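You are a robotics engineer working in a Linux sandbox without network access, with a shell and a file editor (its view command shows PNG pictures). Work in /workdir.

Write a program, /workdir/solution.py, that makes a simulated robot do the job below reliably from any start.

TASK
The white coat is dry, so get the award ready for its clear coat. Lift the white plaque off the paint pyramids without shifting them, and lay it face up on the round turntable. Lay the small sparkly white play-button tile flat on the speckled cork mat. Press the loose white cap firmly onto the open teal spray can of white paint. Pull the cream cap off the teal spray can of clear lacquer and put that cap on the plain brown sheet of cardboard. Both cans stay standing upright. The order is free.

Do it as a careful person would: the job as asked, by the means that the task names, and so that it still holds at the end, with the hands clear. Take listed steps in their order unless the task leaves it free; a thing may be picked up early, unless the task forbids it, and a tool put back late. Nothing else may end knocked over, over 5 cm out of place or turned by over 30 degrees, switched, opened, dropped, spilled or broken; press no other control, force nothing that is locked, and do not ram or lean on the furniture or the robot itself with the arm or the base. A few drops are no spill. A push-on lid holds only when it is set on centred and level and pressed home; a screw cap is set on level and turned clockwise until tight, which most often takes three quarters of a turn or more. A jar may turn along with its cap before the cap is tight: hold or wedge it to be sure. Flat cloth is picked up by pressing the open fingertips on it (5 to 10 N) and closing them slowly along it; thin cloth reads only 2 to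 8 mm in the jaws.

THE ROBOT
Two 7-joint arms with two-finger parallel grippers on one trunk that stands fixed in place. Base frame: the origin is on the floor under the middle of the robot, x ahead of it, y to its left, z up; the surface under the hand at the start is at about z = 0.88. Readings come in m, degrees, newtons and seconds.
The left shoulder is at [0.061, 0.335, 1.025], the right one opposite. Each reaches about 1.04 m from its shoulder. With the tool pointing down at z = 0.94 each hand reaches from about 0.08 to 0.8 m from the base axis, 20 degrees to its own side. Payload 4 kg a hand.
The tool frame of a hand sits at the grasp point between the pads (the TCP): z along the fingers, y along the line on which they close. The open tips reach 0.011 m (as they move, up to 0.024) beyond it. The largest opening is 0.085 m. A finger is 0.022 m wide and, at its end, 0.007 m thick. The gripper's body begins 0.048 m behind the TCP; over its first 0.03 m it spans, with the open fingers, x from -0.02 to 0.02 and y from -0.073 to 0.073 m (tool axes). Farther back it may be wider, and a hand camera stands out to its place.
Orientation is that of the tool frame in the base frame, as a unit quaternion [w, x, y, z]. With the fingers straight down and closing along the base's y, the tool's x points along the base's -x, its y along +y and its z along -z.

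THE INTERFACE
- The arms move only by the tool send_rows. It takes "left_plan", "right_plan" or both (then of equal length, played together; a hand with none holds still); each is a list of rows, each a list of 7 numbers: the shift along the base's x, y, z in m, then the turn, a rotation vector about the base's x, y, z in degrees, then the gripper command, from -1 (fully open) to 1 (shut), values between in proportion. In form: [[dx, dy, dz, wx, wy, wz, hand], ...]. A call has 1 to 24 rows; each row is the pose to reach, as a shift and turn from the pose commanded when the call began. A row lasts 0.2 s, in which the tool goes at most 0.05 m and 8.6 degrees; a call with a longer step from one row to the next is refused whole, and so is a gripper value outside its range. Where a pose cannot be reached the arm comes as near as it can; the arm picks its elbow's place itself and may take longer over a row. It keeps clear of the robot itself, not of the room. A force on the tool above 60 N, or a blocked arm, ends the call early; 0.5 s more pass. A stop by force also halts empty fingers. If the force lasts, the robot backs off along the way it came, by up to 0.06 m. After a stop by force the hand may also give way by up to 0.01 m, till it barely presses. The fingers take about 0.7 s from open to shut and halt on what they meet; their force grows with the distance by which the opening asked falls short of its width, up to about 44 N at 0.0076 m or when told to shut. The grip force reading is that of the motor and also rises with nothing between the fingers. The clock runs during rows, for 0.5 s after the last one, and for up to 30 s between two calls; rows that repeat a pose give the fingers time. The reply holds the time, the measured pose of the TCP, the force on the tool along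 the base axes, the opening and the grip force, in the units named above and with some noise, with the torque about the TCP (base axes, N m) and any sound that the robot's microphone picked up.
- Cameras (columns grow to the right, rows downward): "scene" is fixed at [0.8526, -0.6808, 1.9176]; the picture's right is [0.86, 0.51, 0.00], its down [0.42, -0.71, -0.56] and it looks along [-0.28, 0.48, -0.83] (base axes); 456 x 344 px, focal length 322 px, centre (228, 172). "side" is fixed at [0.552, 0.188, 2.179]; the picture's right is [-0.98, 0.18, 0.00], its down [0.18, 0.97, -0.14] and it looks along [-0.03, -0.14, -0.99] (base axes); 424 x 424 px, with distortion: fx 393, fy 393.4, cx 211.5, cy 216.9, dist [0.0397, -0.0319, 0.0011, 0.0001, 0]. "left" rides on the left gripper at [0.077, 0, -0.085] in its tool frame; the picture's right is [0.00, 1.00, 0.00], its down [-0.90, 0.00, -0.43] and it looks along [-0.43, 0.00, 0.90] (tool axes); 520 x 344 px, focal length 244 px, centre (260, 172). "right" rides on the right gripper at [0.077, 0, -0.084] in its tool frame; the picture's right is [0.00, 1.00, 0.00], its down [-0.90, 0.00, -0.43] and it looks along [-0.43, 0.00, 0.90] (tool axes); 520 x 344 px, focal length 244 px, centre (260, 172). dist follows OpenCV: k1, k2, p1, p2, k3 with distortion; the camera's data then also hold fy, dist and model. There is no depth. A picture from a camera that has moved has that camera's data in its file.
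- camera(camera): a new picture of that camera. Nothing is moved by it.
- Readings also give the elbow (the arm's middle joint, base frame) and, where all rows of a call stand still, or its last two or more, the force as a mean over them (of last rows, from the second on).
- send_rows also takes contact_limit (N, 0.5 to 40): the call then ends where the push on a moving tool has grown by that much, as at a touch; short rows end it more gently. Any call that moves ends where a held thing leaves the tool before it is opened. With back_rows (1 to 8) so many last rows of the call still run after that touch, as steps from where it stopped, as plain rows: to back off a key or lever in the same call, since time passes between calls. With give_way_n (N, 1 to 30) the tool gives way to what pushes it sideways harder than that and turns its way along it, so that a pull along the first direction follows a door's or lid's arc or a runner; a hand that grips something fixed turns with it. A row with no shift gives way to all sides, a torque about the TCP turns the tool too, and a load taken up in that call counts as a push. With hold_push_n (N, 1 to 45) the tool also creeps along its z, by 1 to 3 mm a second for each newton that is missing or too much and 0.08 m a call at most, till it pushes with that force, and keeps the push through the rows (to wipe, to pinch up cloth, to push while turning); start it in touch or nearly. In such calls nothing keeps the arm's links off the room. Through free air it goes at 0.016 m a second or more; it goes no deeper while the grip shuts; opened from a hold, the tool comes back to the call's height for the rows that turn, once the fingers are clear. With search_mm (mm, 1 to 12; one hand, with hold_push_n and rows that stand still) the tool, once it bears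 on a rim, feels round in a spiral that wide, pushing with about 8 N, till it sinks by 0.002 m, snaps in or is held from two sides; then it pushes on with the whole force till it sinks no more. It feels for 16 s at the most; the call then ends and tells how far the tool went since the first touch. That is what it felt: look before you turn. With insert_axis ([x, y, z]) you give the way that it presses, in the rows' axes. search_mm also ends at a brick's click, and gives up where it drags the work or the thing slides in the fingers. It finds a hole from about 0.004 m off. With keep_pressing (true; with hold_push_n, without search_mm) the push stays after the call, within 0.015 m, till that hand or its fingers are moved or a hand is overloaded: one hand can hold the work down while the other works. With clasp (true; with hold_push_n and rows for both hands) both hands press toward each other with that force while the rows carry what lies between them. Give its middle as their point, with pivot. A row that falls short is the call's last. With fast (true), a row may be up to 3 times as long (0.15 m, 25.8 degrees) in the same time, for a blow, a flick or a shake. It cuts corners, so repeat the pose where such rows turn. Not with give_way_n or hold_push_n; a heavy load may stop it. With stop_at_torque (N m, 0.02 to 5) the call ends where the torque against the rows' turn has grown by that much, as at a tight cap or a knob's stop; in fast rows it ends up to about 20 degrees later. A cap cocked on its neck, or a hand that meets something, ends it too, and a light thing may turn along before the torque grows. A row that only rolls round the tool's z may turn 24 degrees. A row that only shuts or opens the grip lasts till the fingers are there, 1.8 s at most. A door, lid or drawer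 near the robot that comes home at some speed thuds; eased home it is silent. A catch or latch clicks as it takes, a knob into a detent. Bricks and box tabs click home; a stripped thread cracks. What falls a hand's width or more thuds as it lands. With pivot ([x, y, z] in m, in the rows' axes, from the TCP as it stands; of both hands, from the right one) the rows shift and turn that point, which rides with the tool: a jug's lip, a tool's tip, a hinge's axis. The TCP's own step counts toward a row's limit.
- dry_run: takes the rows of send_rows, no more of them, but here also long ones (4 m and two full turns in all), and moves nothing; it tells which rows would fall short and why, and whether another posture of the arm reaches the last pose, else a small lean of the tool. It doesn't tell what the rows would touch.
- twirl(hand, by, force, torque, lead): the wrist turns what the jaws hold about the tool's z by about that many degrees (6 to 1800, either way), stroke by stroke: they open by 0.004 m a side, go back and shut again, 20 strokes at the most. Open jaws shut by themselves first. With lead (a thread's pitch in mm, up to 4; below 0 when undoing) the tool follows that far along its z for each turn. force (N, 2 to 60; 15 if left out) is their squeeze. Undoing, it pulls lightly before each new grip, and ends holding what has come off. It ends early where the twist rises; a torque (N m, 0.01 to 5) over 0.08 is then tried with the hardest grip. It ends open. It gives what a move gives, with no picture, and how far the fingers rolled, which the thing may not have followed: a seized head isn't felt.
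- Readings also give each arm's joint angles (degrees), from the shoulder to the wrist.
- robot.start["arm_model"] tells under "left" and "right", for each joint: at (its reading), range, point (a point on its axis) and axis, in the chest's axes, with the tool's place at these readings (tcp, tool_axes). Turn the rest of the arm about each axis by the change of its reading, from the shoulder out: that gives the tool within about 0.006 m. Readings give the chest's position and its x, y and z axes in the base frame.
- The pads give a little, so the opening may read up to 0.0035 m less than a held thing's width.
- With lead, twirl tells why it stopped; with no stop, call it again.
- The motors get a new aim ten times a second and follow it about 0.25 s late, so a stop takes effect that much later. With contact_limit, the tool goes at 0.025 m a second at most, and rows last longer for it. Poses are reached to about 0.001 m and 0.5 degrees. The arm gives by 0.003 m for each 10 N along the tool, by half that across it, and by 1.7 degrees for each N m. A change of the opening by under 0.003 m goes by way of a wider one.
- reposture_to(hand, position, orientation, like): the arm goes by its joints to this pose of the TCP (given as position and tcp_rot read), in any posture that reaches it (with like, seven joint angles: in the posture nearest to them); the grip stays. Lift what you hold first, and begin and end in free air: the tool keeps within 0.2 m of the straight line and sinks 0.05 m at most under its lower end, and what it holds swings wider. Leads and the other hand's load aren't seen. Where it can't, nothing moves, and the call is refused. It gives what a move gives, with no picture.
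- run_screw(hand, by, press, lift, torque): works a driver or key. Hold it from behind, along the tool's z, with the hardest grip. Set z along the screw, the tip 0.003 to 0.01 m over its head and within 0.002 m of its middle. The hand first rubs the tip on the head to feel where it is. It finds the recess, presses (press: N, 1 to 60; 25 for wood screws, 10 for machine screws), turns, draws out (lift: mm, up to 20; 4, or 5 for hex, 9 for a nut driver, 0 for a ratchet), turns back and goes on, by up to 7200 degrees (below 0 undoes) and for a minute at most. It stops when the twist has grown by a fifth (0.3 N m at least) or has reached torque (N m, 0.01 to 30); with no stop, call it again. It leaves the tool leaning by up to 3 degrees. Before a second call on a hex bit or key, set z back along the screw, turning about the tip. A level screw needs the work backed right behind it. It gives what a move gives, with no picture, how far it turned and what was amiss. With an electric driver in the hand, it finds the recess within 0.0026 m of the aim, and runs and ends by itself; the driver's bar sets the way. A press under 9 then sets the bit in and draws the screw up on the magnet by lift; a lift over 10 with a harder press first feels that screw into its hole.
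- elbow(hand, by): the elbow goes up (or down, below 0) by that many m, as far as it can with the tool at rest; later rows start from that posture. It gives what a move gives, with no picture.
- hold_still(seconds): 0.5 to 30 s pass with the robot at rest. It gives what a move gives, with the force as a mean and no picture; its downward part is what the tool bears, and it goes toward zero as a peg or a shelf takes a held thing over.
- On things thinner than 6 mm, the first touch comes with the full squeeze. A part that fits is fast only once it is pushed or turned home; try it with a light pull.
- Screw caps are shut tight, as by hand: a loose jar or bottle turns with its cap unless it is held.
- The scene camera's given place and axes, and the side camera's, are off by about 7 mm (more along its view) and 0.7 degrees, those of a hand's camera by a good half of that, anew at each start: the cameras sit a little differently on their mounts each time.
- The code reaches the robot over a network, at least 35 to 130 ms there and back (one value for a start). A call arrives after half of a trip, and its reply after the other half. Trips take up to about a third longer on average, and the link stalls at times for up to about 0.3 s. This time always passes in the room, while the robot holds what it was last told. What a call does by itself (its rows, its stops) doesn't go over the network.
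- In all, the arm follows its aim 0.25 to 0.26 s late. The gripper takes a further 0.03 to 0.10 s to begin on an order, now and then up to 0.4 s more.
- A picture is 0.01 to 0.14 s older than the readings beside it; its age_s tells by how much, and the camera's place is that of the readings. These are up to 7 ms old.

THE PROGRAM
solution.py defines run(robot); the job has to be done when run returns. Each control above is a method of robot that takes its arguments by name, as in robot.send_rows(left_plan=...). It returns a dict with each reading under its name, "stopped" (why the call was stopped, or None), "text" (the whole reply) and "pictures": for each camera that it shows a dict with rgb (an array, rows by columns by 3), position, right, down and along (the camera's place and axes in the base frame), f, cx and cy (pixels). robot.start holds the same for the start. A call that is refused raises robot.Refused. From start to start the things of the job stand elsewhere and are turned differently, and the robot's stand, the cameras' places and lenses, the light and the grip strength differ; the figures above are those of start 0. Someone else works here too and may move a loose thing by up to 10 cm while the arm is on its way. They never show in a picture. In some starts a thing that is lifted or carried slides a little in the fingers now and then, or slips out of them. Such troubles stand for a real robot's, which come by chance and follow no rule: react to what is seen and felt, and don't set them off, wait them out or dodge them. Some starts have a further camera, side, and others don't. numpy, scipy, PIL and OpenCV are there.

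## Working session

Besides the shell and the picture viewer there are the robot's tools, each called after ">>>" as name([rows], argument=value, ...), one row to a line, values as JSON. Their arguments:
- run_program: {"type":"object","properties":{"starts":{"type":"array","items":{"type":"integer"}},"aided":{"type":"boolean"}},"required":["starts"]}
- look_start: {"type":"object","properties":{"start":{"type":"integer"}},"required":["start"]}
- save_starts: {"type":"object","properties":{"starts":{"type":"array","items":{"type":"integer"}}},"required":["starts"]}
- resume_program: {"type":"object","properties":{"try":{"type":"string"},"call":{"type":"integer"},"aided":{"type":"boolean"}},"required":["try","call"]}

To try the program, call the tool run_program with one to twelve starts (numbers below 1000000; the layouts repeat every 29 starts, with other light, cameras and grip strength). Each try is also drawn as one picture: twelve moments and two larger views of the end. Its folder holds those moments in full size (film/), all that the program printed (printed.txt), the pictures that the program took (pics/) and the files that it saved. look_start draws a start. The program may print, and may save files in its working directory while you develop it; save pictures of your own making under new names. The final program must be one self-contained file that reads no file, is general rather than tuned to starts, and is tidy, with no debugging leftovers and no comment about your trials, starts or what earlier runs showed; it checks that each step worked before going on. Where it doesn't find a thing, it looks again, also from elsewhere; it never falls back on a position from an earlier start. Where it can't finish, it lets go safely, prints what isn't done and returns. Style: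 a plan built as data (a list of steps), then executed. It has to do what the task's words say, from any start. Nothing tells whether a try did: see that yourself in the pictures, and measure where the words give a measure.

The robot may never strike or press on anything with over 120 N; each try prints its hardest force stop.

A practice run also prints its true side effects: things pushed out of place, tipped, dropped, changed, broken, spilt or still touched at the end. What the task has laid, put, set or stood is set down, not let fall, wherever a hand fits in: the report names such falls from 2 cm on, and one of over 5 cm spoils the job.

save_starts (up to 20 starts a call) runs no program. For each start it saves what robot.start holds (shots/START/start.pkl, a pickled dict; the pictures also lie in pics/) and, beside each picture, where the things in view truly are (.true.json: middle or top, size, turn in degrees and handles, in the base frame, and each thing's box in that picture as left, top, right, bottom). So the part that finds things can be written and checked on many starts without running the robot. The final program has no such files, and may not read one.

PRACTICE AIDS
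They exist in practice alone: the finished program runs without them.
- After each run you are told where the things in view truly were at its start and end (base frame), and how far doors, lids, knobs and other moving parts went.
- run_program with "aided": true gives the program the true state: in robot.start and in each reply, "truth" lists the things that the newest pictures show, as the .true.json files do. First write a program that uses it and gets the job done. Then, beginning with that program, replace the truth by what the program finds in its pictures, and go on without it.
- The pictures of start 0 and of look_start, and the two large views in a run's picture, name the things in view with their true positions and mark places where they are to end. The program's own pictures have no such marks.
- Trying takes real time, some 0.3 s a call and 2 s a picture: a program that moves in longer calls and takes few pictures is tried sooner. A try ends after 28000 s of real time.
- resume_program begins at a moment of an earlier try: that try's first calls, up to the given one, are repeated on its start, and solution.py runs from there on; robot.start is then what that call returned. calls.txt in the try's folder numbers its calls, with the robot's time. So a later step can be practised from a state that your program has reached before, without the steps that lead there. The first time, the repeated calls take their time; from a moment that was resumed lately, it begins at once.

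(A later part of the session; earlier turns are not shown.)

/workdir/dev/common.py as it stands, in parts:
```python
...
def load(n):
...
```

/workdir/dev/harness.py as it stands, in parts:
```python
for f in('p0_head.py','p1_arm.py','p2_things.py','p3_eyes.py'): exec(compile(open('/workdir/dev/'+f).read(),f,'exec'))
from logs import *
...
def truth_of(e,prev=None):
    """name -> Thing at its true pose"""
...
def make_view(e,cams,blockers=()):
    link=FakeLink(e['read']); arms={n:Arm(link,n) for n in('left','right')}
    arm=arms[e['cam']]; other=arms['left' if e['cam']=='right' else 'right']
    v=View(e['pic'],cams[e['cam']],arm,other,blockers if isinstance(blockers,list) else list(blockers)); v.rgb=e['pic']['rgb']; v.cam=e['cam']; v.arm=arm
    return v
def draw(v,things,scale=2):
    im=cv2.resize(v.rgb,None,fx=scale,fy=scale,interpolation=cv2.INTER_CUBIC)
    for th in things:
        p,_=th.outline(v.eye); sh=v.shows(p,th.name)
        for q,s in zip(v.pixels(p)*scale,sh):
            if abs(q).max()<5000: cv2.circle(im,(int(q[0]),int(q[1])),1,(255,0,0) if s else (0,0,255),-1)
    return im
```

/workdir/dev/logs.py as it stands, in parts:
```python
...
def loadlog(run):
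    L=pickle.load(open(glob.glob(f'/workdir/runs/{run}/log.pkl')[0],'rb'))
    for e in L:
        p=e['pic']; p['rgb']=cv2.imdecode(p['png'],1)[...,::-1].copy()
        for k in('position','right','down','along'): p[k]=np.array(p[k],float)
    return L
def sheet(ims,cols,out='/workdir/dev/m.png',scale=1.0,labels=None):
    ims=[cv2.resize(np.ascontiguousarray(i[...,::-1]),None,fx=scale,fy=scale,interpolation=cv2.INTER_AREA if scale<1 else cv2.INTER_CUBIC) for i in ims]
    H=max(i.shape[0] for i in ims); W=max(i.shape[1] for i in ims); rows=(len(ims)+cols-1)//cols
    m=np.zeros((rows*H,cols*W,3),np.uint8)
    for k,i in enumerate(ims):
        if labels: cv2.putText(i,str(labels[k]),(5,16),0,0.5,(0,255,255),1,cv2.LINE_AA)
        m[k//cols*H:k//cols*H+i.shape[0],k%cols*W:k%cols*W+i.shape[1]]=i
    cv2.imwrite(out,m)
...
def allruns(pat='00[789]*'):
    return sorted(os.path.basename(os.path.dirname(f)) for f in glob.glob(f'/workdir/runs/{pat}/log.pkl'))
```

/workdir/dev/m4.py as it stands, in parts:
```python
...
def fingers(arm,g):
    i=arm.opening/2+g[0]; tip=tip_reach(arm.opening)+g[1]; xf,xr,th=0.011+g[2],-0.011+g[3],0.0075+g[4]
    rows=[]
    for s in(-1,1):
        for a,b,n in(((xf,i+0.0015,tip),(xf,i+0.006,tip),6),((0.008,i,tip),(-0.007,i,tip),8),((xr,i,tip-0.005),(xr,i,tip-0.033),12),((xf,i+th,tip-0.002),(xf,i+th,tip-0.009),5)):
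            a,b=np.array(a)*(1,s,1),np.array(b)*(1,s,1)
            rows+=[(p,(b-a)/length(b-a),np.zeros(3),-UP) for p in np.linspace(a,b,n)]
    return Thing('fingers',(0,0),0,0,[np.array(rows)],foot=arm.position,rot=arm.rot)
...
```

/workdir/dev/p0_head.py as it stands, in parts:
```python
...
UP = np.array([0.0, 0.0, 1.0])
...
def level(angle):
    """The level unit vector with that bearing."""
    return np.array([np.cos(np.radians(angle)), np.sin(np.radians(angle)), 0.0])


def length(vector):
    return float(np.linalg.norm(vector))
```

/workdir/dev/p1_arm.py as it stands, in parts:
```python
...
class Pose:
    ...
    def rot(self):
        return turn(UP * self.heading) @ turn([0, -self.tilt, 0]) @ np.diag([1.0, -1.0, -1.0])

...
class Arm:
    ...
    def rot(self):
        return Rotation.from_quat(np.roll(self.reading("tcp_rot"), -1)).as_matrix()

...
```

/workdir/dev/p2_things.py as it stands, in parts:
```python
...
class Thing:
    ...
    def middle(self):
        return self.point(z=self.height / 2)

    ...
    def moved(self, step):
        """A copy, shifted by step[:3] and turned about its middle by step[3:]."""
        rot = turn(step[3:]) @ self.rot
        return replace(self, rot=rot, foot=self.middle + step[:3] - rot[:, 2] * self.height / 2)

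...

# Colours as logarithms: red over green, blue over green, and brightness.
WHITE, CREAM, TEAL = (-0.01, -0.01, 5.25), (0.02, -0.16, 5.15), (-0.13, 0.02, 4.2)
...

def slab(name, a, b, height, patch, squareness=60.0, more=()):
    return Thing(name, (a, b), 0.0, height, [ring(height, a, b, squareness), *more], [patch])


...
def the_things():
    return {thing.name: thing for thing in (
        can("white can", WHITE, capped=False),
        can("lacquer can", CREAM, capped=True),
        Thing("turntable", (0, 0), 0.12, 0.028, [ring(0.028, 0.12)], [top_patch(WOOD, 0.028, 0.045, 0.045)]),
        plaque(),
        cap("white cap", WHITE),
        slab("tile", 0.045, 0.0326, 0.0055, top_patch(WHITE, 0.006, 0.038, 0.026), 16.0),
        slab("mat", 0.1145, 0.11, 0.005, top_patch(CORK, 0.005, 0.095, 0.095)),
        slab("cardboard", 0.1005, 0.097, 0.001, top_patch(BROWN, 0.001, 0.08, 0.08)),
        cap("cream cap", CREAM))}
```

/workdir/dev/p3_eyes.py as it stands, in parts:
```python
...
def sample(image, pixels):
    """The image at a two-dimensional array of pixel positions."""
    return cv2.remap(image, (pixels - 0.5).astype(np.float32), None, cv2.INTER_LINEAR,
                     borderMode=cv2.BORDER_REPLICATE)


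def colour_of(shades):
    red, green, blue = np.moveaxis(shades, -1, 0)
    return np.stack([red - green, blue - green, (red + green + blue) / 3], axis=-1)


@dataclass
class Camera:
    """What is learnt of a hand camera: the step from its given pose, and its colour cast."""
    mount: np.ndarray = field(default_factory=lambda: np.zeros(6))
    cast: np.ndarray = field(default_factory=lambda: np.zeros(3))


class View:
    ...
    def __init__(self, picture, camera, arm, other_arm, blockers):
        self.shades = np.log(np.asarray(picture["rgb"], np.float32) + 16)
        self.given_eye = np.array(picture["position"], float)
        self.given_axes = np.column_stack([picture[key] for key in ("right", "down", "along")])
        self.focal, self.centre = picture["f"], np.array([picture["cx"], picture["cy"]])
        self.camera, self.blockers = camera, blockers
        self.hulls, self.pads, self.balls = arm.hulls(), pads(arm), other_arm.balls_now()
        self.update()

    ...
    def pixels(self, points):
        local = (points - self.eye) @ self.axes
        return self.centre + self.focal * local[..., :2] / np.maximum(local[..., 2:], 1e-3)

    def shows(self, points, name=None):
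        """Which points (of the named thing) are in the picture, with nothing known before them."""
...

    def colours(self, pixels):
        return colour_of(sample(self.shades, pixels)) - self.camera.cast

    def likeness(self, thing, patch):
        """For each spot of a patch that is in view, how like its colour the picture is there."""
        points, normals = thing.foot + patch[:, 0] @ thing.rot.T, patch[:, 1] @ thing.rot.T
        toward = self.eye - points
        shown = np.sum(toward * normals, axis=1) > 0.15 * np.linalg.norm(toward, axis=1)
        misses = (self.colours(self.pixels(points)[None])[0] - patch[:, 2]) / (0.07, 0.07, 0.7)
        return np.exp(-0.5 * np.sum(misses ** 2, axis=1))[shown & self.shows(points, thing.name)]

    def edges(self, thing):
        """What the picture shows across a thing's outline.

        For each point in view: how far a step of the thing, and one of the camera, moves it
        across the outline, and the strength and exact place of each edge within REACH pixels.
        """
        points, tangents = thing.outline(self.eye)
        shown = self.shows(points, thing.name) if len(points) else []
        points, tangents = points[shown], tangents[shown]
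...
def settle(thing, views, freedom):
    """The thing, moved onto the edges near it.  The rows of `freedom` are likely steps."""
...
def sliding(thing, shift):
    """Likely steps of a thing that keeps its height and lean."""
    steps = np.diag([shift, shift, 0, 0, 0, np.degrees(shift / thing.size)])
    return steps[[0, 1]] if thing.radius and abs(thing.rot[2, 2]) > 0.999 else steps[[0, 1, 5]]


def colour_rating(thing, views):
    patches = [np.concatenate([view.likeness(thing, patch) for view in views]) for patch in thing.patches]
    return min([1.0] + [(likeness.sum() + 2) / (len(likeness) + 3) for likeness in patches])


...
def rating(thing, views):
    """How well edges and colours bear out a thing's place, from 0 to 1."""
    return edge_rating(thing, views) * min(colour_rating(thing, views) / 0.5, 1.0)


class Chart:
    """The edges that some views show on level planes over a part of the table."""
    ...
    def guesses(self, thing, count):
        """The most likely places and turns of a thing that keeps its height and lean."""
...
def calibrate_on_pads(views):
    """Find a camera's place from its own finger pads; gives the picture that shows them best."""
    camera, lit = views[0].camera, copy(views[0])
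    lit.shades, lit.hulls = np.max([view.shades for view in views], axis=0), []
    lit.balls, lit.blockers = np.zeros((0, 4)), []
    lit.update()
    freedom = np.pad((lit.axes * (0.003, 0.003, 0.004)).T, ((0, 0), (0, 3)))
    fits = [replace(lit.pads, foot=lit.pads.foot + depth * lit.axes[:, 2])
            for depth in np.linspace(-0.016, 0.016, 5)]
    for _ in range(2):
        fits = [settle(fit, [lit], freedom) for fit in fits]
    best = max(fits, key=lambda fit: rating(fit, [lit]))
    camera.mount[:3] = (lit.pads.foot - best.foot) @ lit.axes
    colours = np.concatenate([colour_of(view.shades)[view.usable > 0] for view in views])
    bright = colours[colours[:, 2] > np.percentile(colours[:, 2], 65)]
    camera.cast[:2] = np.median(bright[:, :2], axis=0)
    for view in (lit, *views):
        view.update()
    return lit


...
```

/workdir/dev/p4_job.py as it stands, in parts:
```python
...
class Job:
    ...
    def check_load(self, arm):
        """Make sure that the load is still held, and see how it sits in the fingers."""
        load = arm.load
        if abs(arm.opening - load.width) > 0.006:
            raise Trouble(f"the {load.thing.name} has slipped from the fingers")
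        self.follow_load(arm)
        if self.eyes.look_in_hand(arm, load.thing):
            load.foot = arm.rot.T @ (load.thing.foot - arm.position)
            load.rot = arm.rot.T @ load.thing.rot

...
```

```bash
cd /workdir/dev; cat > t4.py <<'E'
exec(open('harness.py').read())
ims=[];lab=[]
for r,i,n in(('008_start28',28,'tile'),('007_start9',41,'lacquer can'),('008_start3',33,'tile'),('008_start26',27,'tile'),('008_start23',32,'mat'),('008_start28',17,'turntable')):
    L=loadlog(r); cams={h:Camera(*c) for h,c in pickle.load(open(f'cal_{r}.pkl','rb')).items()}; e=L[i]; T=truth_of(e)
    v=make_view(e,cams,[t for t in T.values() if t.height>0.004 and t.name not in('mat','cream cap')]); th=T[n]
    c=th.middle[:2]; G=[settle(g,[v],sliding(g,0.003)) for g in Chart([v],c-0.13,c+0.13).guesses(th,4)]
    bad=[g for g in G if length(g.foot-th.foot)>0.006]; bad=sorted(bad,key=lambda g:-rating(g,[v]))[:1]
    ims.append(draw(v,bad,1)); lab.append(f'{r} {[round(rating(g,[v]),2) for g in bad]}')
    for p in th.patches:
        pts=th.foot+p[:,0]@th.rot.T; print(r,n,v.likeness(th,p).round(1), np.median(v.colours(v.pixels(pts)[None])[0][((v.eye-pts)*(p[:,1]@th.rot.T)).sum(1)>0.03],0))
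sheet(ims,3,labels=lab)
E
python3 t4.py
```

```text
008_start28 tile [0.6 0.3 0.9 0.  0.8 0.9 0.2 0.  0.7 0.2 0.2 0.3 0.6 0.2 0.3 0.6 0.3 0.  0.9 0.8 0.7 0.2 0.7 0.2 0.2] [ 0.0114 -0.0061  5.158 ]
007_start9 lacquer can [0.  0.1 0.  0.1 0.  0.  0.1 0.1 0.1 0.3 0.2 0.2 0.1 0.2 0.1] [ 0.0094 -0.0397  4.2804]
007_start9 lacquer can [0.2 0.4 0.6 0.8 0.9] [ 0.0665 -0.1833  4.8656]
007_start9 lacquer can [1.  1.  1.  1.  1.  1.  1.  1.  1.  1.  1.  1.  1.  1.  1.  1.  1.  1.  1.  1.  1.  1.  1.  1.  0.9] [ 0.0148 -0.1661  5.3083]
008_start3 tile [0.1 0.2 0.3 0.4 0.4 0.2 0.2 0.  0.1 0.6 0.8 0.6 0.7 0.6 0.2 0.  0.4 0.1 0.3 0.4 0.9 0.2 0.9 0.6 0.1] [-0.0682  0.0423  5.4252]
008_start26 tile [0.9 0.1 0.  0.  0.2 0.1 0.6 0.7 0.  0.2 0.5 0.2 0.  0.7 0.2 0.9 0.2 0.6 0.1 0.1] [-0.0148  0.0402  5.3604]
008_start23 mat [1.  0.6 0.8 0.9 0.9 0.7 0.9 1.  0.  0.7 0.9 0.6 0.6 0.8 0.7 0.6 0.7] [ 0.1968 -0.3245  4.777 ]
008_start28 turntable [] [ 0.0036 -0.0241  5.1537]
```

View /workdir/dev/m.png

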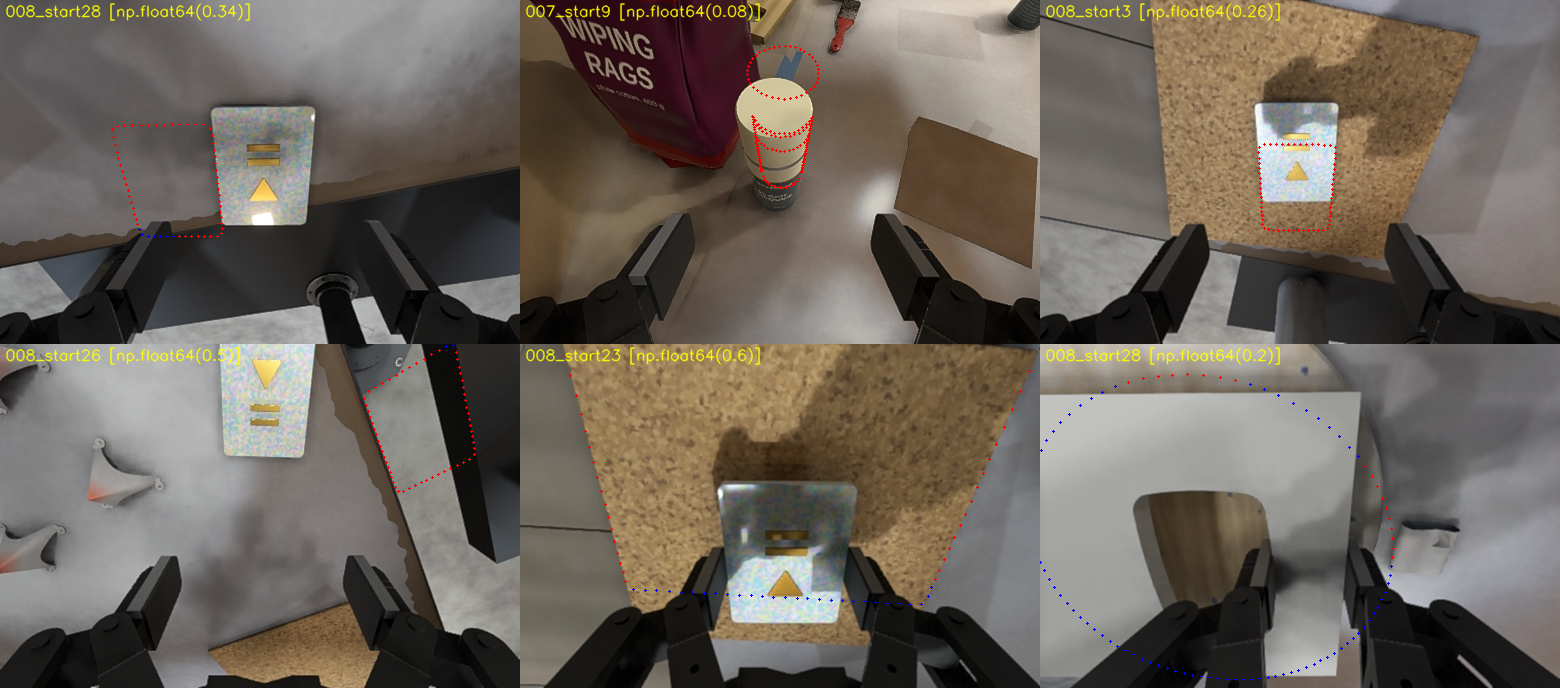

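```bash
cd /workdir/dev; cat > m9.py <<'E'
exec(open('harness.py').read())
import collections
S=collections.defaultdict(list)
for r in allruns():
    L=loadlog(r); cams={h:Camera(*c) for h,c in pickle.load(open(f'cal_{r}.pkl','rb')).items()}
    for e in L:
        if e['cam'] not in cams or not('survey' in e['who'] or 'look<look' in e['who']): continue
        T=truth_of(e); v=make_view(e,cams,[t for t in T.values() if t.height>0.004 and t.name not in('mat','cream cap')])
        c=colour_of(v.shades); m=cv2.GaussianBlur(c,(0,0),1.5); sp=np.log(cv2.medianBlur(np.linalg.norm((c-m)[...,:2],axis=2),5)+0.003); F=np.dstack([m-np.r_[v.camera.cast].astype(np.float32),sp])
        S['all',0].append(np.median(F[v.usable>0],0))
        for n,th in T.items():
            if th.tilt>2: continue
            for k,p in enumerate(th.patches):
                pts=th.foot+p[:,0]@th.rot.T; to=v.eye-pts; sh=v.shows(pts,n)&((to*(p[:,1]@th.rot.T)).sum(1)>0.15*np.linalg.norm(to,axis=1))
                if sh.sum()>=6: S[n+(' far' if length(v.eye-th.middle)>0.3 else ' near'),k].append(np.median(sample(F,v.pixels(pts[sh])[None])[0],0))
for k,a in sorted(S.items()):
    a=np.array(a); print('%-24s'%str(k),'%3d'%len(a),'med',np.median(a,0).round(2),'p5',np.percentile(a,5,0).round(2),'p95',np.percentile(a,95,0).round(2))
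E
python3 m9.py
```

```text
('all', 0)               341 med [ 0.03 -0.02  4.92 -4.83] p5 [-0.   -0.12  4.62 -5.01] p95 [ 0.1   0.    5.19 -4.49]
('cardboard far', 0)      63 med [ 0.18 -0.19  4.52 -4.59] p5 [ 0.16 -0.25  4.35 -4.72] p95 [ 0.2  -0.16  4.71 -4.47]
('cardboard near', 0)      7 med [ 0.18 -0.19  4.52 -4.63] p5 [ 0.17 -0.21  4.43 -4.78] p95 [ 0.19 -0.18  4.69 -4.48]
('cream cap far', 0)      17 med [ 0.02 -0.16  5.32 -5.1 ] p5 [ 0.01 -0.17  5.14 -5.19] p95 [ 0.04 -0.13  5.48 -5.02]
('cream cap far', 1)      12 med [ 0.05 -0.17  5.09 -4.9 ] p5 [ 0.03 -0.21  4.76 -5.06] p95 [ 0.08 -0.16  5.24 -4.68]
('cream cap near', 0)     40 med [ 0.02 -0.16  5.28 -5.07] p5 [ 0.   -0.18  4.9  -5.23] p95 [ 0.05 -0.12  5.54 -4.89]
('cream cap near', 1)     31 med [ 0.04 -0.16  5.16 -5.02] p5 [ 0.01 -0.2   4.85 -5.17] p95 [ 0.07 -0.12  5.41 -4.85]
('lacquer can far', 0)    62 med [-0.06  0.02  4.29 -3.89] p5 [-0.12 -0.02  3.9  -4.27] p95 [-0.03  0.04  4.69 -3.64]
('lacquer can far', 1)    37 med [ 0.05 -0.15  5.06 -4.84] p5 [ 0.03 -0.19  4.85 -5.02] p95 [ 0.08 -0.13  5.22 -4.64]
('lacquer can far', 2)    19 med [ 0.02 -0.15  5.32 -5.1 ] p5 [ 0.01 -0.17  5.15 -5.23] p95 [ 0.04 -0.12  5.49 -5.02]
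('lacquer can near', 0)   53 med [-0.09  0.03  4.29 -4.17] p5 [-0.14 -0.04  3.9  -4.47] p95 [ 0.01  0.05  4.69 -3.91]
('lacquer can near', 1)   37 med [ 0.04 -0.15  5.1  -4.94] p5 [ 0.02 -0.18  4.76 -5.11] p95 [ 0.07 -0.11  5.35 -4.71]
('lacquer can near', 2)   32 med [ 0.02 -0.16  5.26 -5.06] p5 [ 0.   -0.18  4.92 -5.2 ] p95 [ 0.05 -0.12  5.49 -4.91]
('mat far', 0)            70 med [ 0.18 -0.31  4.98 -4.32] p5 [ 0.16 -0.36  4.8  -4.59] p95 [ 0.2  -0.27  5.23 -3.9 ]
('mat near', 0)           22 med [ 0.19 -0.31  4.86 -4.24] p5 [ 0.17 -0.37  4.66 -4.49] p95 [ 0.21 -0.26  5.18 -3.98]
('plaque far', 0)         59 med [-0.   -0.02  5.29 -5.11] p5 [-0.02 -0.02  5.12 -5.22] p95 [ 0.   -0.    5.5  -5.04]
('plaque near', 0)        54 med [-0.01 -0.02  5.31 -5.11] p5 [-0.02 -0.02  5.05 -5.21] p95 [ 0.   -0.    5.51 -4.99]
('tile far', 0)           66 med [-0.01 -0.02  5.34 -3.87] p5 [-0.03 -0.03  5.18 -4.43] p95 [ 0.    0.01  5.55 -3.55]
('tile near', 0)          75 med [-0.02 -0.01  5.33 -3.47] p5 [-0.04 -0.03  4.97 -4.33] p95 [ 0.01  0.03  5.57 -3.24]
('turntable far', 0)      59 med [ 0.09 -0.19  5.1  -4.69] p5 [ 0.08 -0.2   4.89 -4.83] p95 [ 0.1  -0.17  5.25 -4.54]
('white can far', 0)      69 med [-0.06  0.02  4.4  -4.07] p5 [-0.1  -0.    4.02 -4.47] p95 [-0.    0.04  4.74 -3.77]
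('white can far', 1)      33 med [ 0.   -0.01  5.11 -4.87] p5 [-0.01 -0.02  4.84 -5.03] p95 [ 0.02  0.    5.32 -4.72]
('white can near', 0)     14 med [-0.06  0.02  4.31 -4.27] p5 [-0.12  0.    4.1  -4.4 ] p95 [ 0.    0.04  4.59 -4.  ]
('white cap far', 0)      50 med [-0.   -0.01  5.35 -5.13] p5 [-0.02 -0.02  5.23 -5.21] p95 [ 0.01 -0.    5.52 -5.06]
('white cap far', 1)      18 med [ 0.   -0.02  4.83 -4.81] p5 [-0.   -0.02  4.69 -4.96] p95 [ 0.02 -0.    5.06 -4.72]
('white cap near', 0)     54 med [-0.   -0.01  5.22 -5.08] p5 [-0.02 -0.02  4.79 -5.2 ] p95 [ 0.01 -0.    5.43 -4.83]
```

```bash
cd /workdir/dev; python3 - <<'E'
s=open('p2_things.py').read()
a=s.index('# Colours as'); b=s.index('def slab(')
s=s[:a]+'''# Colours, as logarithms: red over green, blue over green, brightness and speckle.
WHITE, CREAM = (0.0, -0.01, 5.2, -5.0), (0.03, -0.16, 5.15, -5.0)
TEAL, SPARKLY = (-0.07, 0.02, 4.3, -4.15), (-0.015, -0.01, 5.3, -3.75)
CORK, BROWN, WOOD = (0.18, -0.31, 4.9, -4.3), (0.18, -0.19, 4.5, -4.6), (0.09, -0.19, 5.1, -4.7)
COLOUR_SPREAD = (0.06, 0.06, 0.6, 0.6)


def top_patch(colour, z, a, b, middle=0.0):
    """Spots on a level face, each with its normal, and their colour."""
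    steps = np.linspace(-1, 1, 5)
    return np.array([((middle + a * x, b * y, z), UP) for x, y in product(steps, steps)]), colour


def wall_patch(colour, radius, *heights):
    return np.array([(radius * level(angle) + UP * z, level(angle))
                     for angle, z in product(range(0, 360, 20), heights)]), colour


'''+s[b:]
s=s.replace("top_patch(WHITE, 0.006, 0.038, 0.026)","top_patch(SPARKLY, 0.006, 0.038, 0.026)")
open('p2_things.py','w').write(s)
s=open('p3_eyes.py').read()
a=s.index('def colour_of'); b=s.index('@dataclass\nclass Camera')
s=s[:a]+'''def colours_of(shades):
    red, green, blue = np.moveaxis(shades, -1, 0)
    colours = np.dstack([red - green, blue - green, (red + green + blue) / 3])
    smooth = cv2.GaussianBlur(colours, (0, 0), 1.5)
    speckle = cv2.medianBlur(np.linalg.norm((colours - smooth)[..., :2], axis=2), 5)
    return np.dstack([smooth, np.log(speckle + 0.003)])


'''+s[b:]
s=s.replace("cast: np.ndarray = field(default_factory=lambda: np.zeros(3))","cast: np.ndarray = field(default_factory=lambda: np.zeros(4))")
s=s.replace('''        self.given_eye = np''','''        self.colours = colours_of(self.shades)
        self.given_eye = np''')
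a=s.index('    def colours(self'); b=s.index('    def edges(self')
s=s[:a]+'''    def likeness(self, thing, spots, colour):
        """For each spot that is in view and not washed out, how like that colour it is."""
        points, normals = thing.foot + spots[:, 0] @ thing.rot.T, spots[:, 1] @ thing.rot.T
        toward = self.eye - points
        seen = sample(self.colours, self.pixels(points)[None])[0] - self.camera.cast
        shown = np.sum(toward * normals, axis=1) > 0.15 * np.linalg.norm(toward, axis=1)
        shown &= self.shows(points, thing.name) & (seen[:, 2] < 5.56)
        return np.exp(-0.5 * np.sum(((seen[shown] - colour) / COLOUR_SPREAD) ** 2, axis=1))

'''+s[b:]
s=s.replace("view.likeness(thing, patch)","view.likeness(thing, *patch)").replace("colour_of(view.shades)[view","view.colours[view")
s=s.replace('''def colour_rating''','''def slipping(arm):
    """Likely steps of a thing between the fingers."""
    shifts, turns = arm.rot * (0.003, 0.001, 0.003), arm.rot * (1.0, 5.0, 1.0)
    return np.block([[shifts.T, np.zeros((3, 3))], [np.zeros((3, 3)), turns.T]])


def colour_rating''')
open('p3_eyes.py','w').write(s)
import pickle,glob,numpy as np
for f in glob.glob('cal_0*.pkl'):
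    c=pickle.load(open(f,'rb')); pickle.dump({h:(m,np.r_[k[:2],0,0]) for h,(m,k) in c.items()},open(f,'wb'))
E
cat > t5.py <<'E'
exec(open('harness.py').read())
import sys,time
cv2.setNumThreads(1)
rng=np.random.default_rng(1)
for r in allruns()[int(sys.argv[1])::int(sys.argv[2])]:
    L=loadlog(r); cams={h:Camera(*c) for h,c in pickle.load(open(f'cal_{r}.pkl','rb')).items()}
    for i,e in enumerate(L):
        n=e['tag']
        if n is None or 'look_in_hand' not in e['who']: continue
        T=truth_of(e)
        if n not in T: continue
        v=make_view(e,cams,[]); th=T[n]; F=slipping(v.arm); t0=time.time(); out=[]
        R=v.arm.rot
        for slide in(0,1):
            st=np.r_[R@([rng.normal()*0.001,0,rng.normal()*0.001]),0,0,0]
            if slide: a=rng.uniform(0,6.28); st=np.r_[R@[0.007*np.cos(a),0,0.007*np.sin(a)],R[:,1]*12*rng.choice([-1,1])]
            g=th.moved(st)
            for _ in range(2): g=settle(g,[v],F)
            d=(g.middle-th.middle)@R*1000; out.append('d %4.1f %4.1f %4.1f lean %4.1f r %.2f'%(*d,g.lean,rating(g,[v])))
        print(n.replace(' ','_'),r[4:],i,'true tilt',th.tilt,'|',' | '.join(out),'t%.1f'%(time.time()-t0),flush=True)
E
export OMP_NUM_THREADS=1 OPENBLAS_NUM_THREADS=1; (python3 t5.py 0 3 > o1.txt 2>&1 & python3 t5.py 1 3 > o2.txt 2>&1; wait); cat o1.txt o2.txt | sort | cut -c1-140
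```

```text
cream_cap start0 41 true tilt 0 | d -1.6  0.3  1.5 lean  1.7 r 0.61 | d -3.9  0.2 -1.1 lean 11.6 r 0.61 t0.2
cream_cap start12 41 true tilt 0 | d -1.2  0.9  1.2 lean  0.7 r 0.52 | d -0.5  0.2 -6.9 lean  7.3 r 0.40 t0.1
cream_cap start14 41 true tilt 0 | d -0.1  0.2  1.3 lean  1.6 r 0.32 | d -4.0  0.3  0.8 lean 10.1 r 0.33 t0.1
cream_cap start14 42 true tilt 0 | d  0.1  0.4  1.0 lean  1.7 r 0.33 | d  3.3  0.4 -0.1 lean  5.2 r 0.33 t0.1
cream_cap start14 43 true tilt 0 | d  0.6  0.0  0.2 lean  0.2 r 0.40 | d -3.5  0.0 -1.6 lean 15.7 r 0.43 t0.1
cream_cap start17 40 true tilt 1 | d  0.7 -0.4 -0.1 lean  0.2 r 0.46 | d  3.7  0.7 -1.7 lean  7.5 r 0.52 t0.2
cream_cap start17 41 true tilt 1 | d  1.5  0.0 -0.5 lean  0.2 r 0.44 | d  2.4  0.4  6.3 lean 11.0 r 0.40 t0.1
cream_cap start3 41 true tilt 0 | d -0.6  0.8  0.0 lean  0.6 r 0.54 | d -4.7  1.0 -1.0 lean 13.9 r 0.52 t0.2
cream_cap start3 42 true tilt 0 | d -0.4  0.8  0.3 lean  0.7 r 0.54 | d -1.8  0.8  0.5 lean  2.7 r 0.55 t0.2
cream_cap start41 39 true tilt 0 | d -1.9 -0.7  1.2 lean  0.6 r 0.57 | d -3.0 -0.7  1.4 lean  3.0 r 0.57 t0.2
cream_cap start41 40 true tilt 0 | d -1.4 -0.2  1.3 lean  0.2 r 0.58 | d -3.9 -0.1  1.5 lean  5.3 r 0.57 t0.2
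cream_cap start41 41 true tilt 0 | d  1.3 -0.4  0.2 lean  0.5 r 0.52 | d  0.6 -0.6 -6.2 lean  9.9 r 0.43 t0.1
cream_cap start9 48 true tilt 0 | d -1.0  0.5 -0.1 lean  1.6 r 0.45 | d -2.8  0.8 -6.5 lean 11.3 r 0.40 t0.2
lacquer_can start23 38 true tilt 0 | d  1.3  0.1 -1.4 lean  0.1 r 0.60 | d  2.4  1.1  3.2 lean  7.1 r 0.40 t0.7
lacquer_can start23 39 true tilt 0 | d  1.1  0.2 -1.2 lean  0.1 r 0.59 | d -7.5 -1.2  1.3 lean  9.2 r 0.25 t0.2
lacquer_can start28 38 true tilt 0 | d  1.2 -0.8 -1.3 lean  0.3 r 0.62 | d  6.5 -0.8 -2.4 lean  0.3 r 0.45 t0.2
lacquer_can start28 39 true tilt 0 | d  0.6 -0.5 -1.4 lean  0.1 r 0.61 | d -0.8 -0.3 -5.9 lean  8.4 r 0.33 t0.2
lacquer_can start8 38 true tilt 0 | d -0.1  0.8 -1.8 lean  1.5 r 0.64 | d -3.9  0.0 -2.8 lean 12.8 r 0.26 t0.2
lacquer_can start8 39 true tilt 0 | d  1.8  0.2 -0.5 lean  1.2 r 0.65 | d -3.4 -0.5 -2.7 lean 11.1 r 0.25 t0.2
lacquer_can start9 38 true tilt 0 | d  1.3  0.4 -1.5 lean  0.2 r 0.54 | d  0.7  0.2 -1.4 lean  0.6 r 0.53 t0.5
lacquer_can start9 39 true tilt 0 | d  0.9  0.0 -2.3 lean  0.8 r 0.57 | d  2.1  0.3 -1.5 lean  0.8 r 0.57 t0.8
plaque start0 15 true tilt 0 | d -0.6  0.3 -0.3 lean  0.4 r 0.59 | d -2.5  0.5  7.3 lean  5.9 r 0.52 t0.3
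plaque start0 16 true tilt 0 | d -0.6  0.5 -0.4 lean  0.4 r 0.61 | d  1.4  0.2 -8.3 lean  4.6 r 0.51 t0.3
plaque start12 15 true tilt 0 | d -0.1  0.2 -0.7 lean  0.5 r 0.63 | d -2.2  0.5  8.8 lean  7.6 r 0.55 t0.7
plaque start12 16 true tilt 2 | d  0.0  1.2 -1.5 lean  1.6 r 0.65 | d  0.1  1.4 -2.3 lean  1.8 r 0.65 t0.4
plaque start14 15 true tilt 0 | d -0.8  0.1 -0.1 lean  0.4 r 0.60 | d -0.3  0.4 -7.3 lean  6.5 r 0.51 t0.2
plaque start14 16 true tilt 0 | d -0.7 -0.1 -0.6 lean  0.3 r 0.64 | d -0.1 -0.4  4.1 lean  7.1 r 0.55 t0.2
plaque start17 15 true tilt 0 | d -1.2 -0.3  0.2 lean  0.6 r 0.63 | d -1.2 -0.3 -0.1 lean  0.6 r 0.63 t0.2
plaque start17 16 true tilt 0 | d -0.7  0.1 -0.1 lean  0.1 r 0.67 | d -1.4  1.3  8.9 lean  0.7 r 0.56 t0.2
plaque start23 15 true tilt 0 | d  0.6 -1.2 -0.1 lean  0.3 r 0.59 | d -0.2 -0.5 -7.7 lean  9.5 r 0.51 t0.2
plaque start23 16 true tilt 0 | d -0.3 -1.1  0.2 lean  0.2 r 0.60 | d -0.8  0.8  6.9 lean  5.4 r 0.50 t0.3
plaque start28 15 true tilt 0 | d -0.6 -0.5  0.8 lean  0.5 r 0.60 | d -0.6 -0.5  0.6 lean  1.0 r 0.56 t0.2
plaque start28 16 true tilt 0 | d -0.4 -0.5 -0.4 lean  0.9 r 0.65 | d -0.2  1.3  8.2 lean  0.7 r 0.54 t0.2
plaque start3 15 true tilt 0 | d -1.0  0.1 -1.5 lean  1.3 r 0.60 | d -1.2  0.3  1.9 lean  1.5 r 0.53 t0.2
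plaque start3 16 true tilt 0 | d -1.2  0.4 -0.6 lean  0.6 r 0.64 | d -1.2  0.4 -0.7 lean  0.7 r 0.64 t0.3
plaque start41 15 true tilt 0 | d  0.4  0.3  0.5 lean  0.2 r 0.63 | d  0.4  0.3  0.6 lean  0.2 r 0.64 t0.2
plaque start41 16 true tilt 2 | d  0.7  0.2  0.0 lean  1.5 r 0.65 | d  0.8  0.2  0.0 lean  1.5 r 0.65 t0.2
plaque start8 15 true tilt 0 | d -1.0  0.2  0.2 lean  0.5 r 0.62 | d -1.0  0.1  0.6 lean  0.7 r 0.61 t0.4
plaque start8 16 true tilt 0 | d -1.2 -0.6  0.3 lean  1.3 r 0.60 | d -1.9  0.3  5.8 lean 13.7 r 0.46 t0.2
plaque start9 15 true tilt 0 | d -0.7 -1.0 -0.3 lean  0.9 r 0.60 | d -1.2 -0.7 -0.9 lean  2.7 r 0.57 t0.2
plaque start9 16 true tilt 0 | d -1.3 -0.2 -0.8 lean  1.2 r 0.59 | d  6.9 -0.7  5.6 lean 18.4 r 0.41 t0.3
tile start0 30 true tilt 0 | d  0.1 -0.6  0.7 lean  1.6 r 0.53 | d  0.5 -0.6 -8.3 lean 15.2 r 0.27 t0.2
tile start0 31 true tilt 0 | d  1.0 -1.4  0.8 lean  1.1 r 0.56 | d  0.1 -0.7  2.7 lean  3.1 r 0.50 t0.2
tile start12 30 true tilt 0 | d -0.0 -0.9  0.4 lean  1.2 r 0.56 | d -0.3 -0.8 -4.7 lean  9.5 r 0.32 t0.2
tile start12 31 true tilt 0 | d  0.2 -1.4  0.5 lean  1.1 r 0.45 | d  0.2 -1.3  0.5 lean  1.2 r 0.45 t0.2
tile start14 30 true tilt 0 | d -0.1 -0.5 -0.8 lean  1.0 r 0.38 | d -0.0 -0.4 -0.9 lean  1.0 r 0.38 t0.2
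tile start14 31 true tilt 0 | d -0.7  0.0 -0.3 lean  0.9 r 0.38 | d -0.6  0.0 -0.4 lean  0.8 r 0.38 t0.2
tile start17 30 true tilt 0 | d -0.1 -2.0 -0.6 lean  1.7 r 0.57 | d  6.0 -0.4 -0.3 lean  9.7 r 0.37 t0.2
tile start23 30 true tilt 0 | d  2.3  0.5 -0.4 lean  1.8 r 0.53 | d  9.6  0.9 -2.6 lean  7.6 r 0.41 t0.4
tile start23 31 true tilt 0 | d  2.3  0.2 -0.1 lean  1.5 r 0.49 | d  2.4  0.2 -0.2 lean  1.5 r 0.48 t0.4
tile start28 30 true tilt 0 | d  2.1  0.2  0.6 lean  1.4 r 0.52 | d  8.5 -0.3 -1.3 lean  5.6 r 0.34 t0.2
tile start28 31 true tilt 0 | d  2.8 -0.5  0.2 lean  1.5 r 0.40 | d -2.9 -0.7 -2.5 lean  7.3 r 0.21 t0.1
tile start3 30 true tilt 0 | d -2.2 -0.8  2.8 lean  2.7 r 0.43 | d -7.5 -0.7 -0.3 lean  6.7 r 0.31 t0.2
tile start3 31 true tilt 0 | d -0.3 -1.3  0.5 lean  1.4 r 0.38 | d  6.2 -0.7 -1.5 lean  5.6 r 0.19 t0.2
tile start8 30 true tilt 0 | d -0.4 -1.4  0.1 lean  0.9 r 0.41 | d -1.5 -0.6  2.3 lean  2.8 r 0.36 t0.2
tile start8 31 true tilt 0 | d -0.2 -1.8 -0.1 lean  0.8 r 0.49 | d  6.0 -1.3 -2.2 lean  5.3 r 0.38 t0.2
tile start9 30 true tilt 0 | d  0.4 -1.8  0.7 lean  0.4 r 0.46 | d  3.9 -0.3 -3.6 lean  1.8 r 0.37 t0.2
tile start9 31 true tilt 0 | d  2.5 -1.5  0.4 lean  1.4 r 0.38 | d -1.5 -0.8 -4.4 lean  8.5 r 0.26 t0.2
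white_cap start0 22 true tilt 1 | d -0.2 -1.5  1.1 lean  1.8 r 0.57 | d -7.1 -1.7  4.8 lean 17.2 r 0.33 t0.2
white_cap start0 23 true tilt 1 | d -0.5 -1.4  0.9 lean  2.2 r 0.53 | d -1.6 -1.3  1.2 lean  4.7 r 0.51 t0.2
white_cap start0 25 true tilt 0 | d -0.3 -1.6  1.2 lean  2.2 r 0.54 | d -5.3 -1.6  4.3 lean 12.5 r 0.30 t0.2
white_cap start12 22 true tilt 0 | d -1.4 -0.8  0.6 lean  0.2 r 0.56 | d -0.4 -0.9  1.0 lean  3.9 r 0.56 t0.1
white_cap start12 23 true tilt 0 | d -1.8 -0.4  0.4 lean  0.2 r 0.52 | d -5.4 -0.6  1.9 lean 17.4 r 0.37 t0.1
white_cap start12 25 true tilt 0 | d -1.1 -0.8  0.6 lean  5.3 r 0.52 | d -0.3 -0.8  0.7 lean  7.9 r 0.53 t0.1
white_cap start14 22 true tilt 0 | d -1.2 -0.6 -1.2 lean  2.6 r 0.57 | d -1.9 -0.1  7.1 lean  8.3 r 0.36 t0.2
white_cap start14 23 true tilt 0 | d -1.3 -0.7 -0.4 lean  2.5 r 0.54 | d -2.4  1.6  9.9 lean 10.3 r 0.32 t0.2
white_cap start14 25 true tilt 0 | d -0.4 -1.3 -1.1 lean  3.4 r 0.52 | d -1.1 -1.3 -0.7 lean  2.5 r 0.54 t0.2
white_cap start17 22 true tilt 0 | d -0.1 -0.4 -0.8 lean  0.5 r 0.48 | d  3.2 -0.3  7.0 lean 11.8 r 0.24 t0.2
white_cap start17 23 true tilt 0 | d -0.2 -0.2 -1.3 lean  2.4 r 0.50 | d  5.1 -0.7 -5.0 lean 18.5 r 0.25 t0.2
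white_cap start17 25 true tilt 0 | d -0.8 -0.7 -1.0 lean  2.3 r 0.53 | d  4.0  0.0  4.4 lean 11.8 r 0.23 t0.2
white_cap start23 22 true tilt 0 | d  1.4  0.6  0.2 lean  2.3 r 0.57 | d  2.9 -0.2  3.5 lean  9.7 r 0.25 t0.2
white_cap start23 23 true tilt 0 | d  0.6  0.5  0.9 lean  2.1 r 0.52 | d  3.1  0.4 -2.2 lean 13.7 r 0.31 t0.2
white_cap start23 25 true tilt 0 | d  1.2 -0.0  0.2 lean  2.2 r 0.59 | d -1.6  0.1  1.9 lean  1.2 r 0.37 t0.3
white_cap start28 22 true tilt 0 | d  1.4 -0.6  0.3 lean  2.2 r 0.51 | d  2.2 -0.9 -7.5 lean  8.5 r 0.36 t0.1
white_cap start28 23 true tilt 0 | d  1.3 -0.6 -0.1 lean  2.7 r 0.53 | d -6.9 -0.5  2.8 lean  8.3 r 0.38 t0.2
white_cap start28 25 true tilt 0 | d  2.0 -0.2 -0.4 lean  3.1 r 0.54 | d  0.4 -0.7 -3.3 lean  7.3 r 0.33 t0.2
white_cap start3 22 true tilt 0 | d -0.9  0.1 -0.9 lean  1.8 r 0.58 | d  0.1 -0.5  8.6 lean  4.1 r 0.33 t0.4
white_cap start3 23 true tilt 1 | d -2.0 -1.2 -0.9 lean  0.8 r 0.53 | d -3.2 -0.2 -1.3 lean  6.3 r 0.42 t0.3
white_cap start3 25 true tilt 0 | d -1.4 -0.9 -0.7 lean  2.6 r 0.59 | d  7.0 -0.6 -4.1 lean 16.6 r 0.41 t0.2
white_cap start41 22 true tilt 0 | d -0.4  1.6  1.2 lean  0.7 r 0.55 | d  3.7  1.0  1.0 lean 10.6 r 0.51 t0.1
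white_cap start41 23 true tilt 0 | d  0.6  0.9  1.1 lean  1.7 r 0.54 | d -5.4  0.6 -3.3 lean 12.5 r 0.07 t0.1
white_cap start41 25 true tilt 0 | d -2.0  1.5  2.1 lean  1.1 r 0.55 | d -3.6  1.7 -2.2 lean 13.8 r 0.56 t0.1
white_cap start8 22 true tilt 0 | d -0.6 -1.3 -1.2 lean  1.9 r 0.54 | d -3.4 -1.0 -0.5 lean  9.9 r 0.42 t0.2
white_cap start8 23 true tilt 0 | d -0.4 -1.4 -1.0 lean  2.6 r 0.54 | d  3.2 -1.3 -3.2 lean 16.2 r 0.32 t0.2
white_cap start8 25 true tilt 0 | d  0.5 -1.5 -1.4 lean  2.2 r 0.53 | d  2.3  0.6  4.9 lean 14.9 r 0.27 t0.1
white_cap start9 22 true tilt 0 | d  1.3 -1.7 -0.5 lean  0.6 r 0.53 | d  0.7 -1.2 -0.4 lean  1.9 r 0.53 t0.2
white_cap start9 23 true tilt 0 | d  1.4 -2.3 -0.4 lean  1.7 r 0.62 | d  3.5 -2.0 -0.9 lean  4.1 r 0.53 t0.2
white_cap start9 25 true tilt 0 | d  1.6 -2.2 -0.4 lean  1.7 r 0.53 | d -6.5 -1.4  5.0 lean  6.1 r 0.34 t0.2
```

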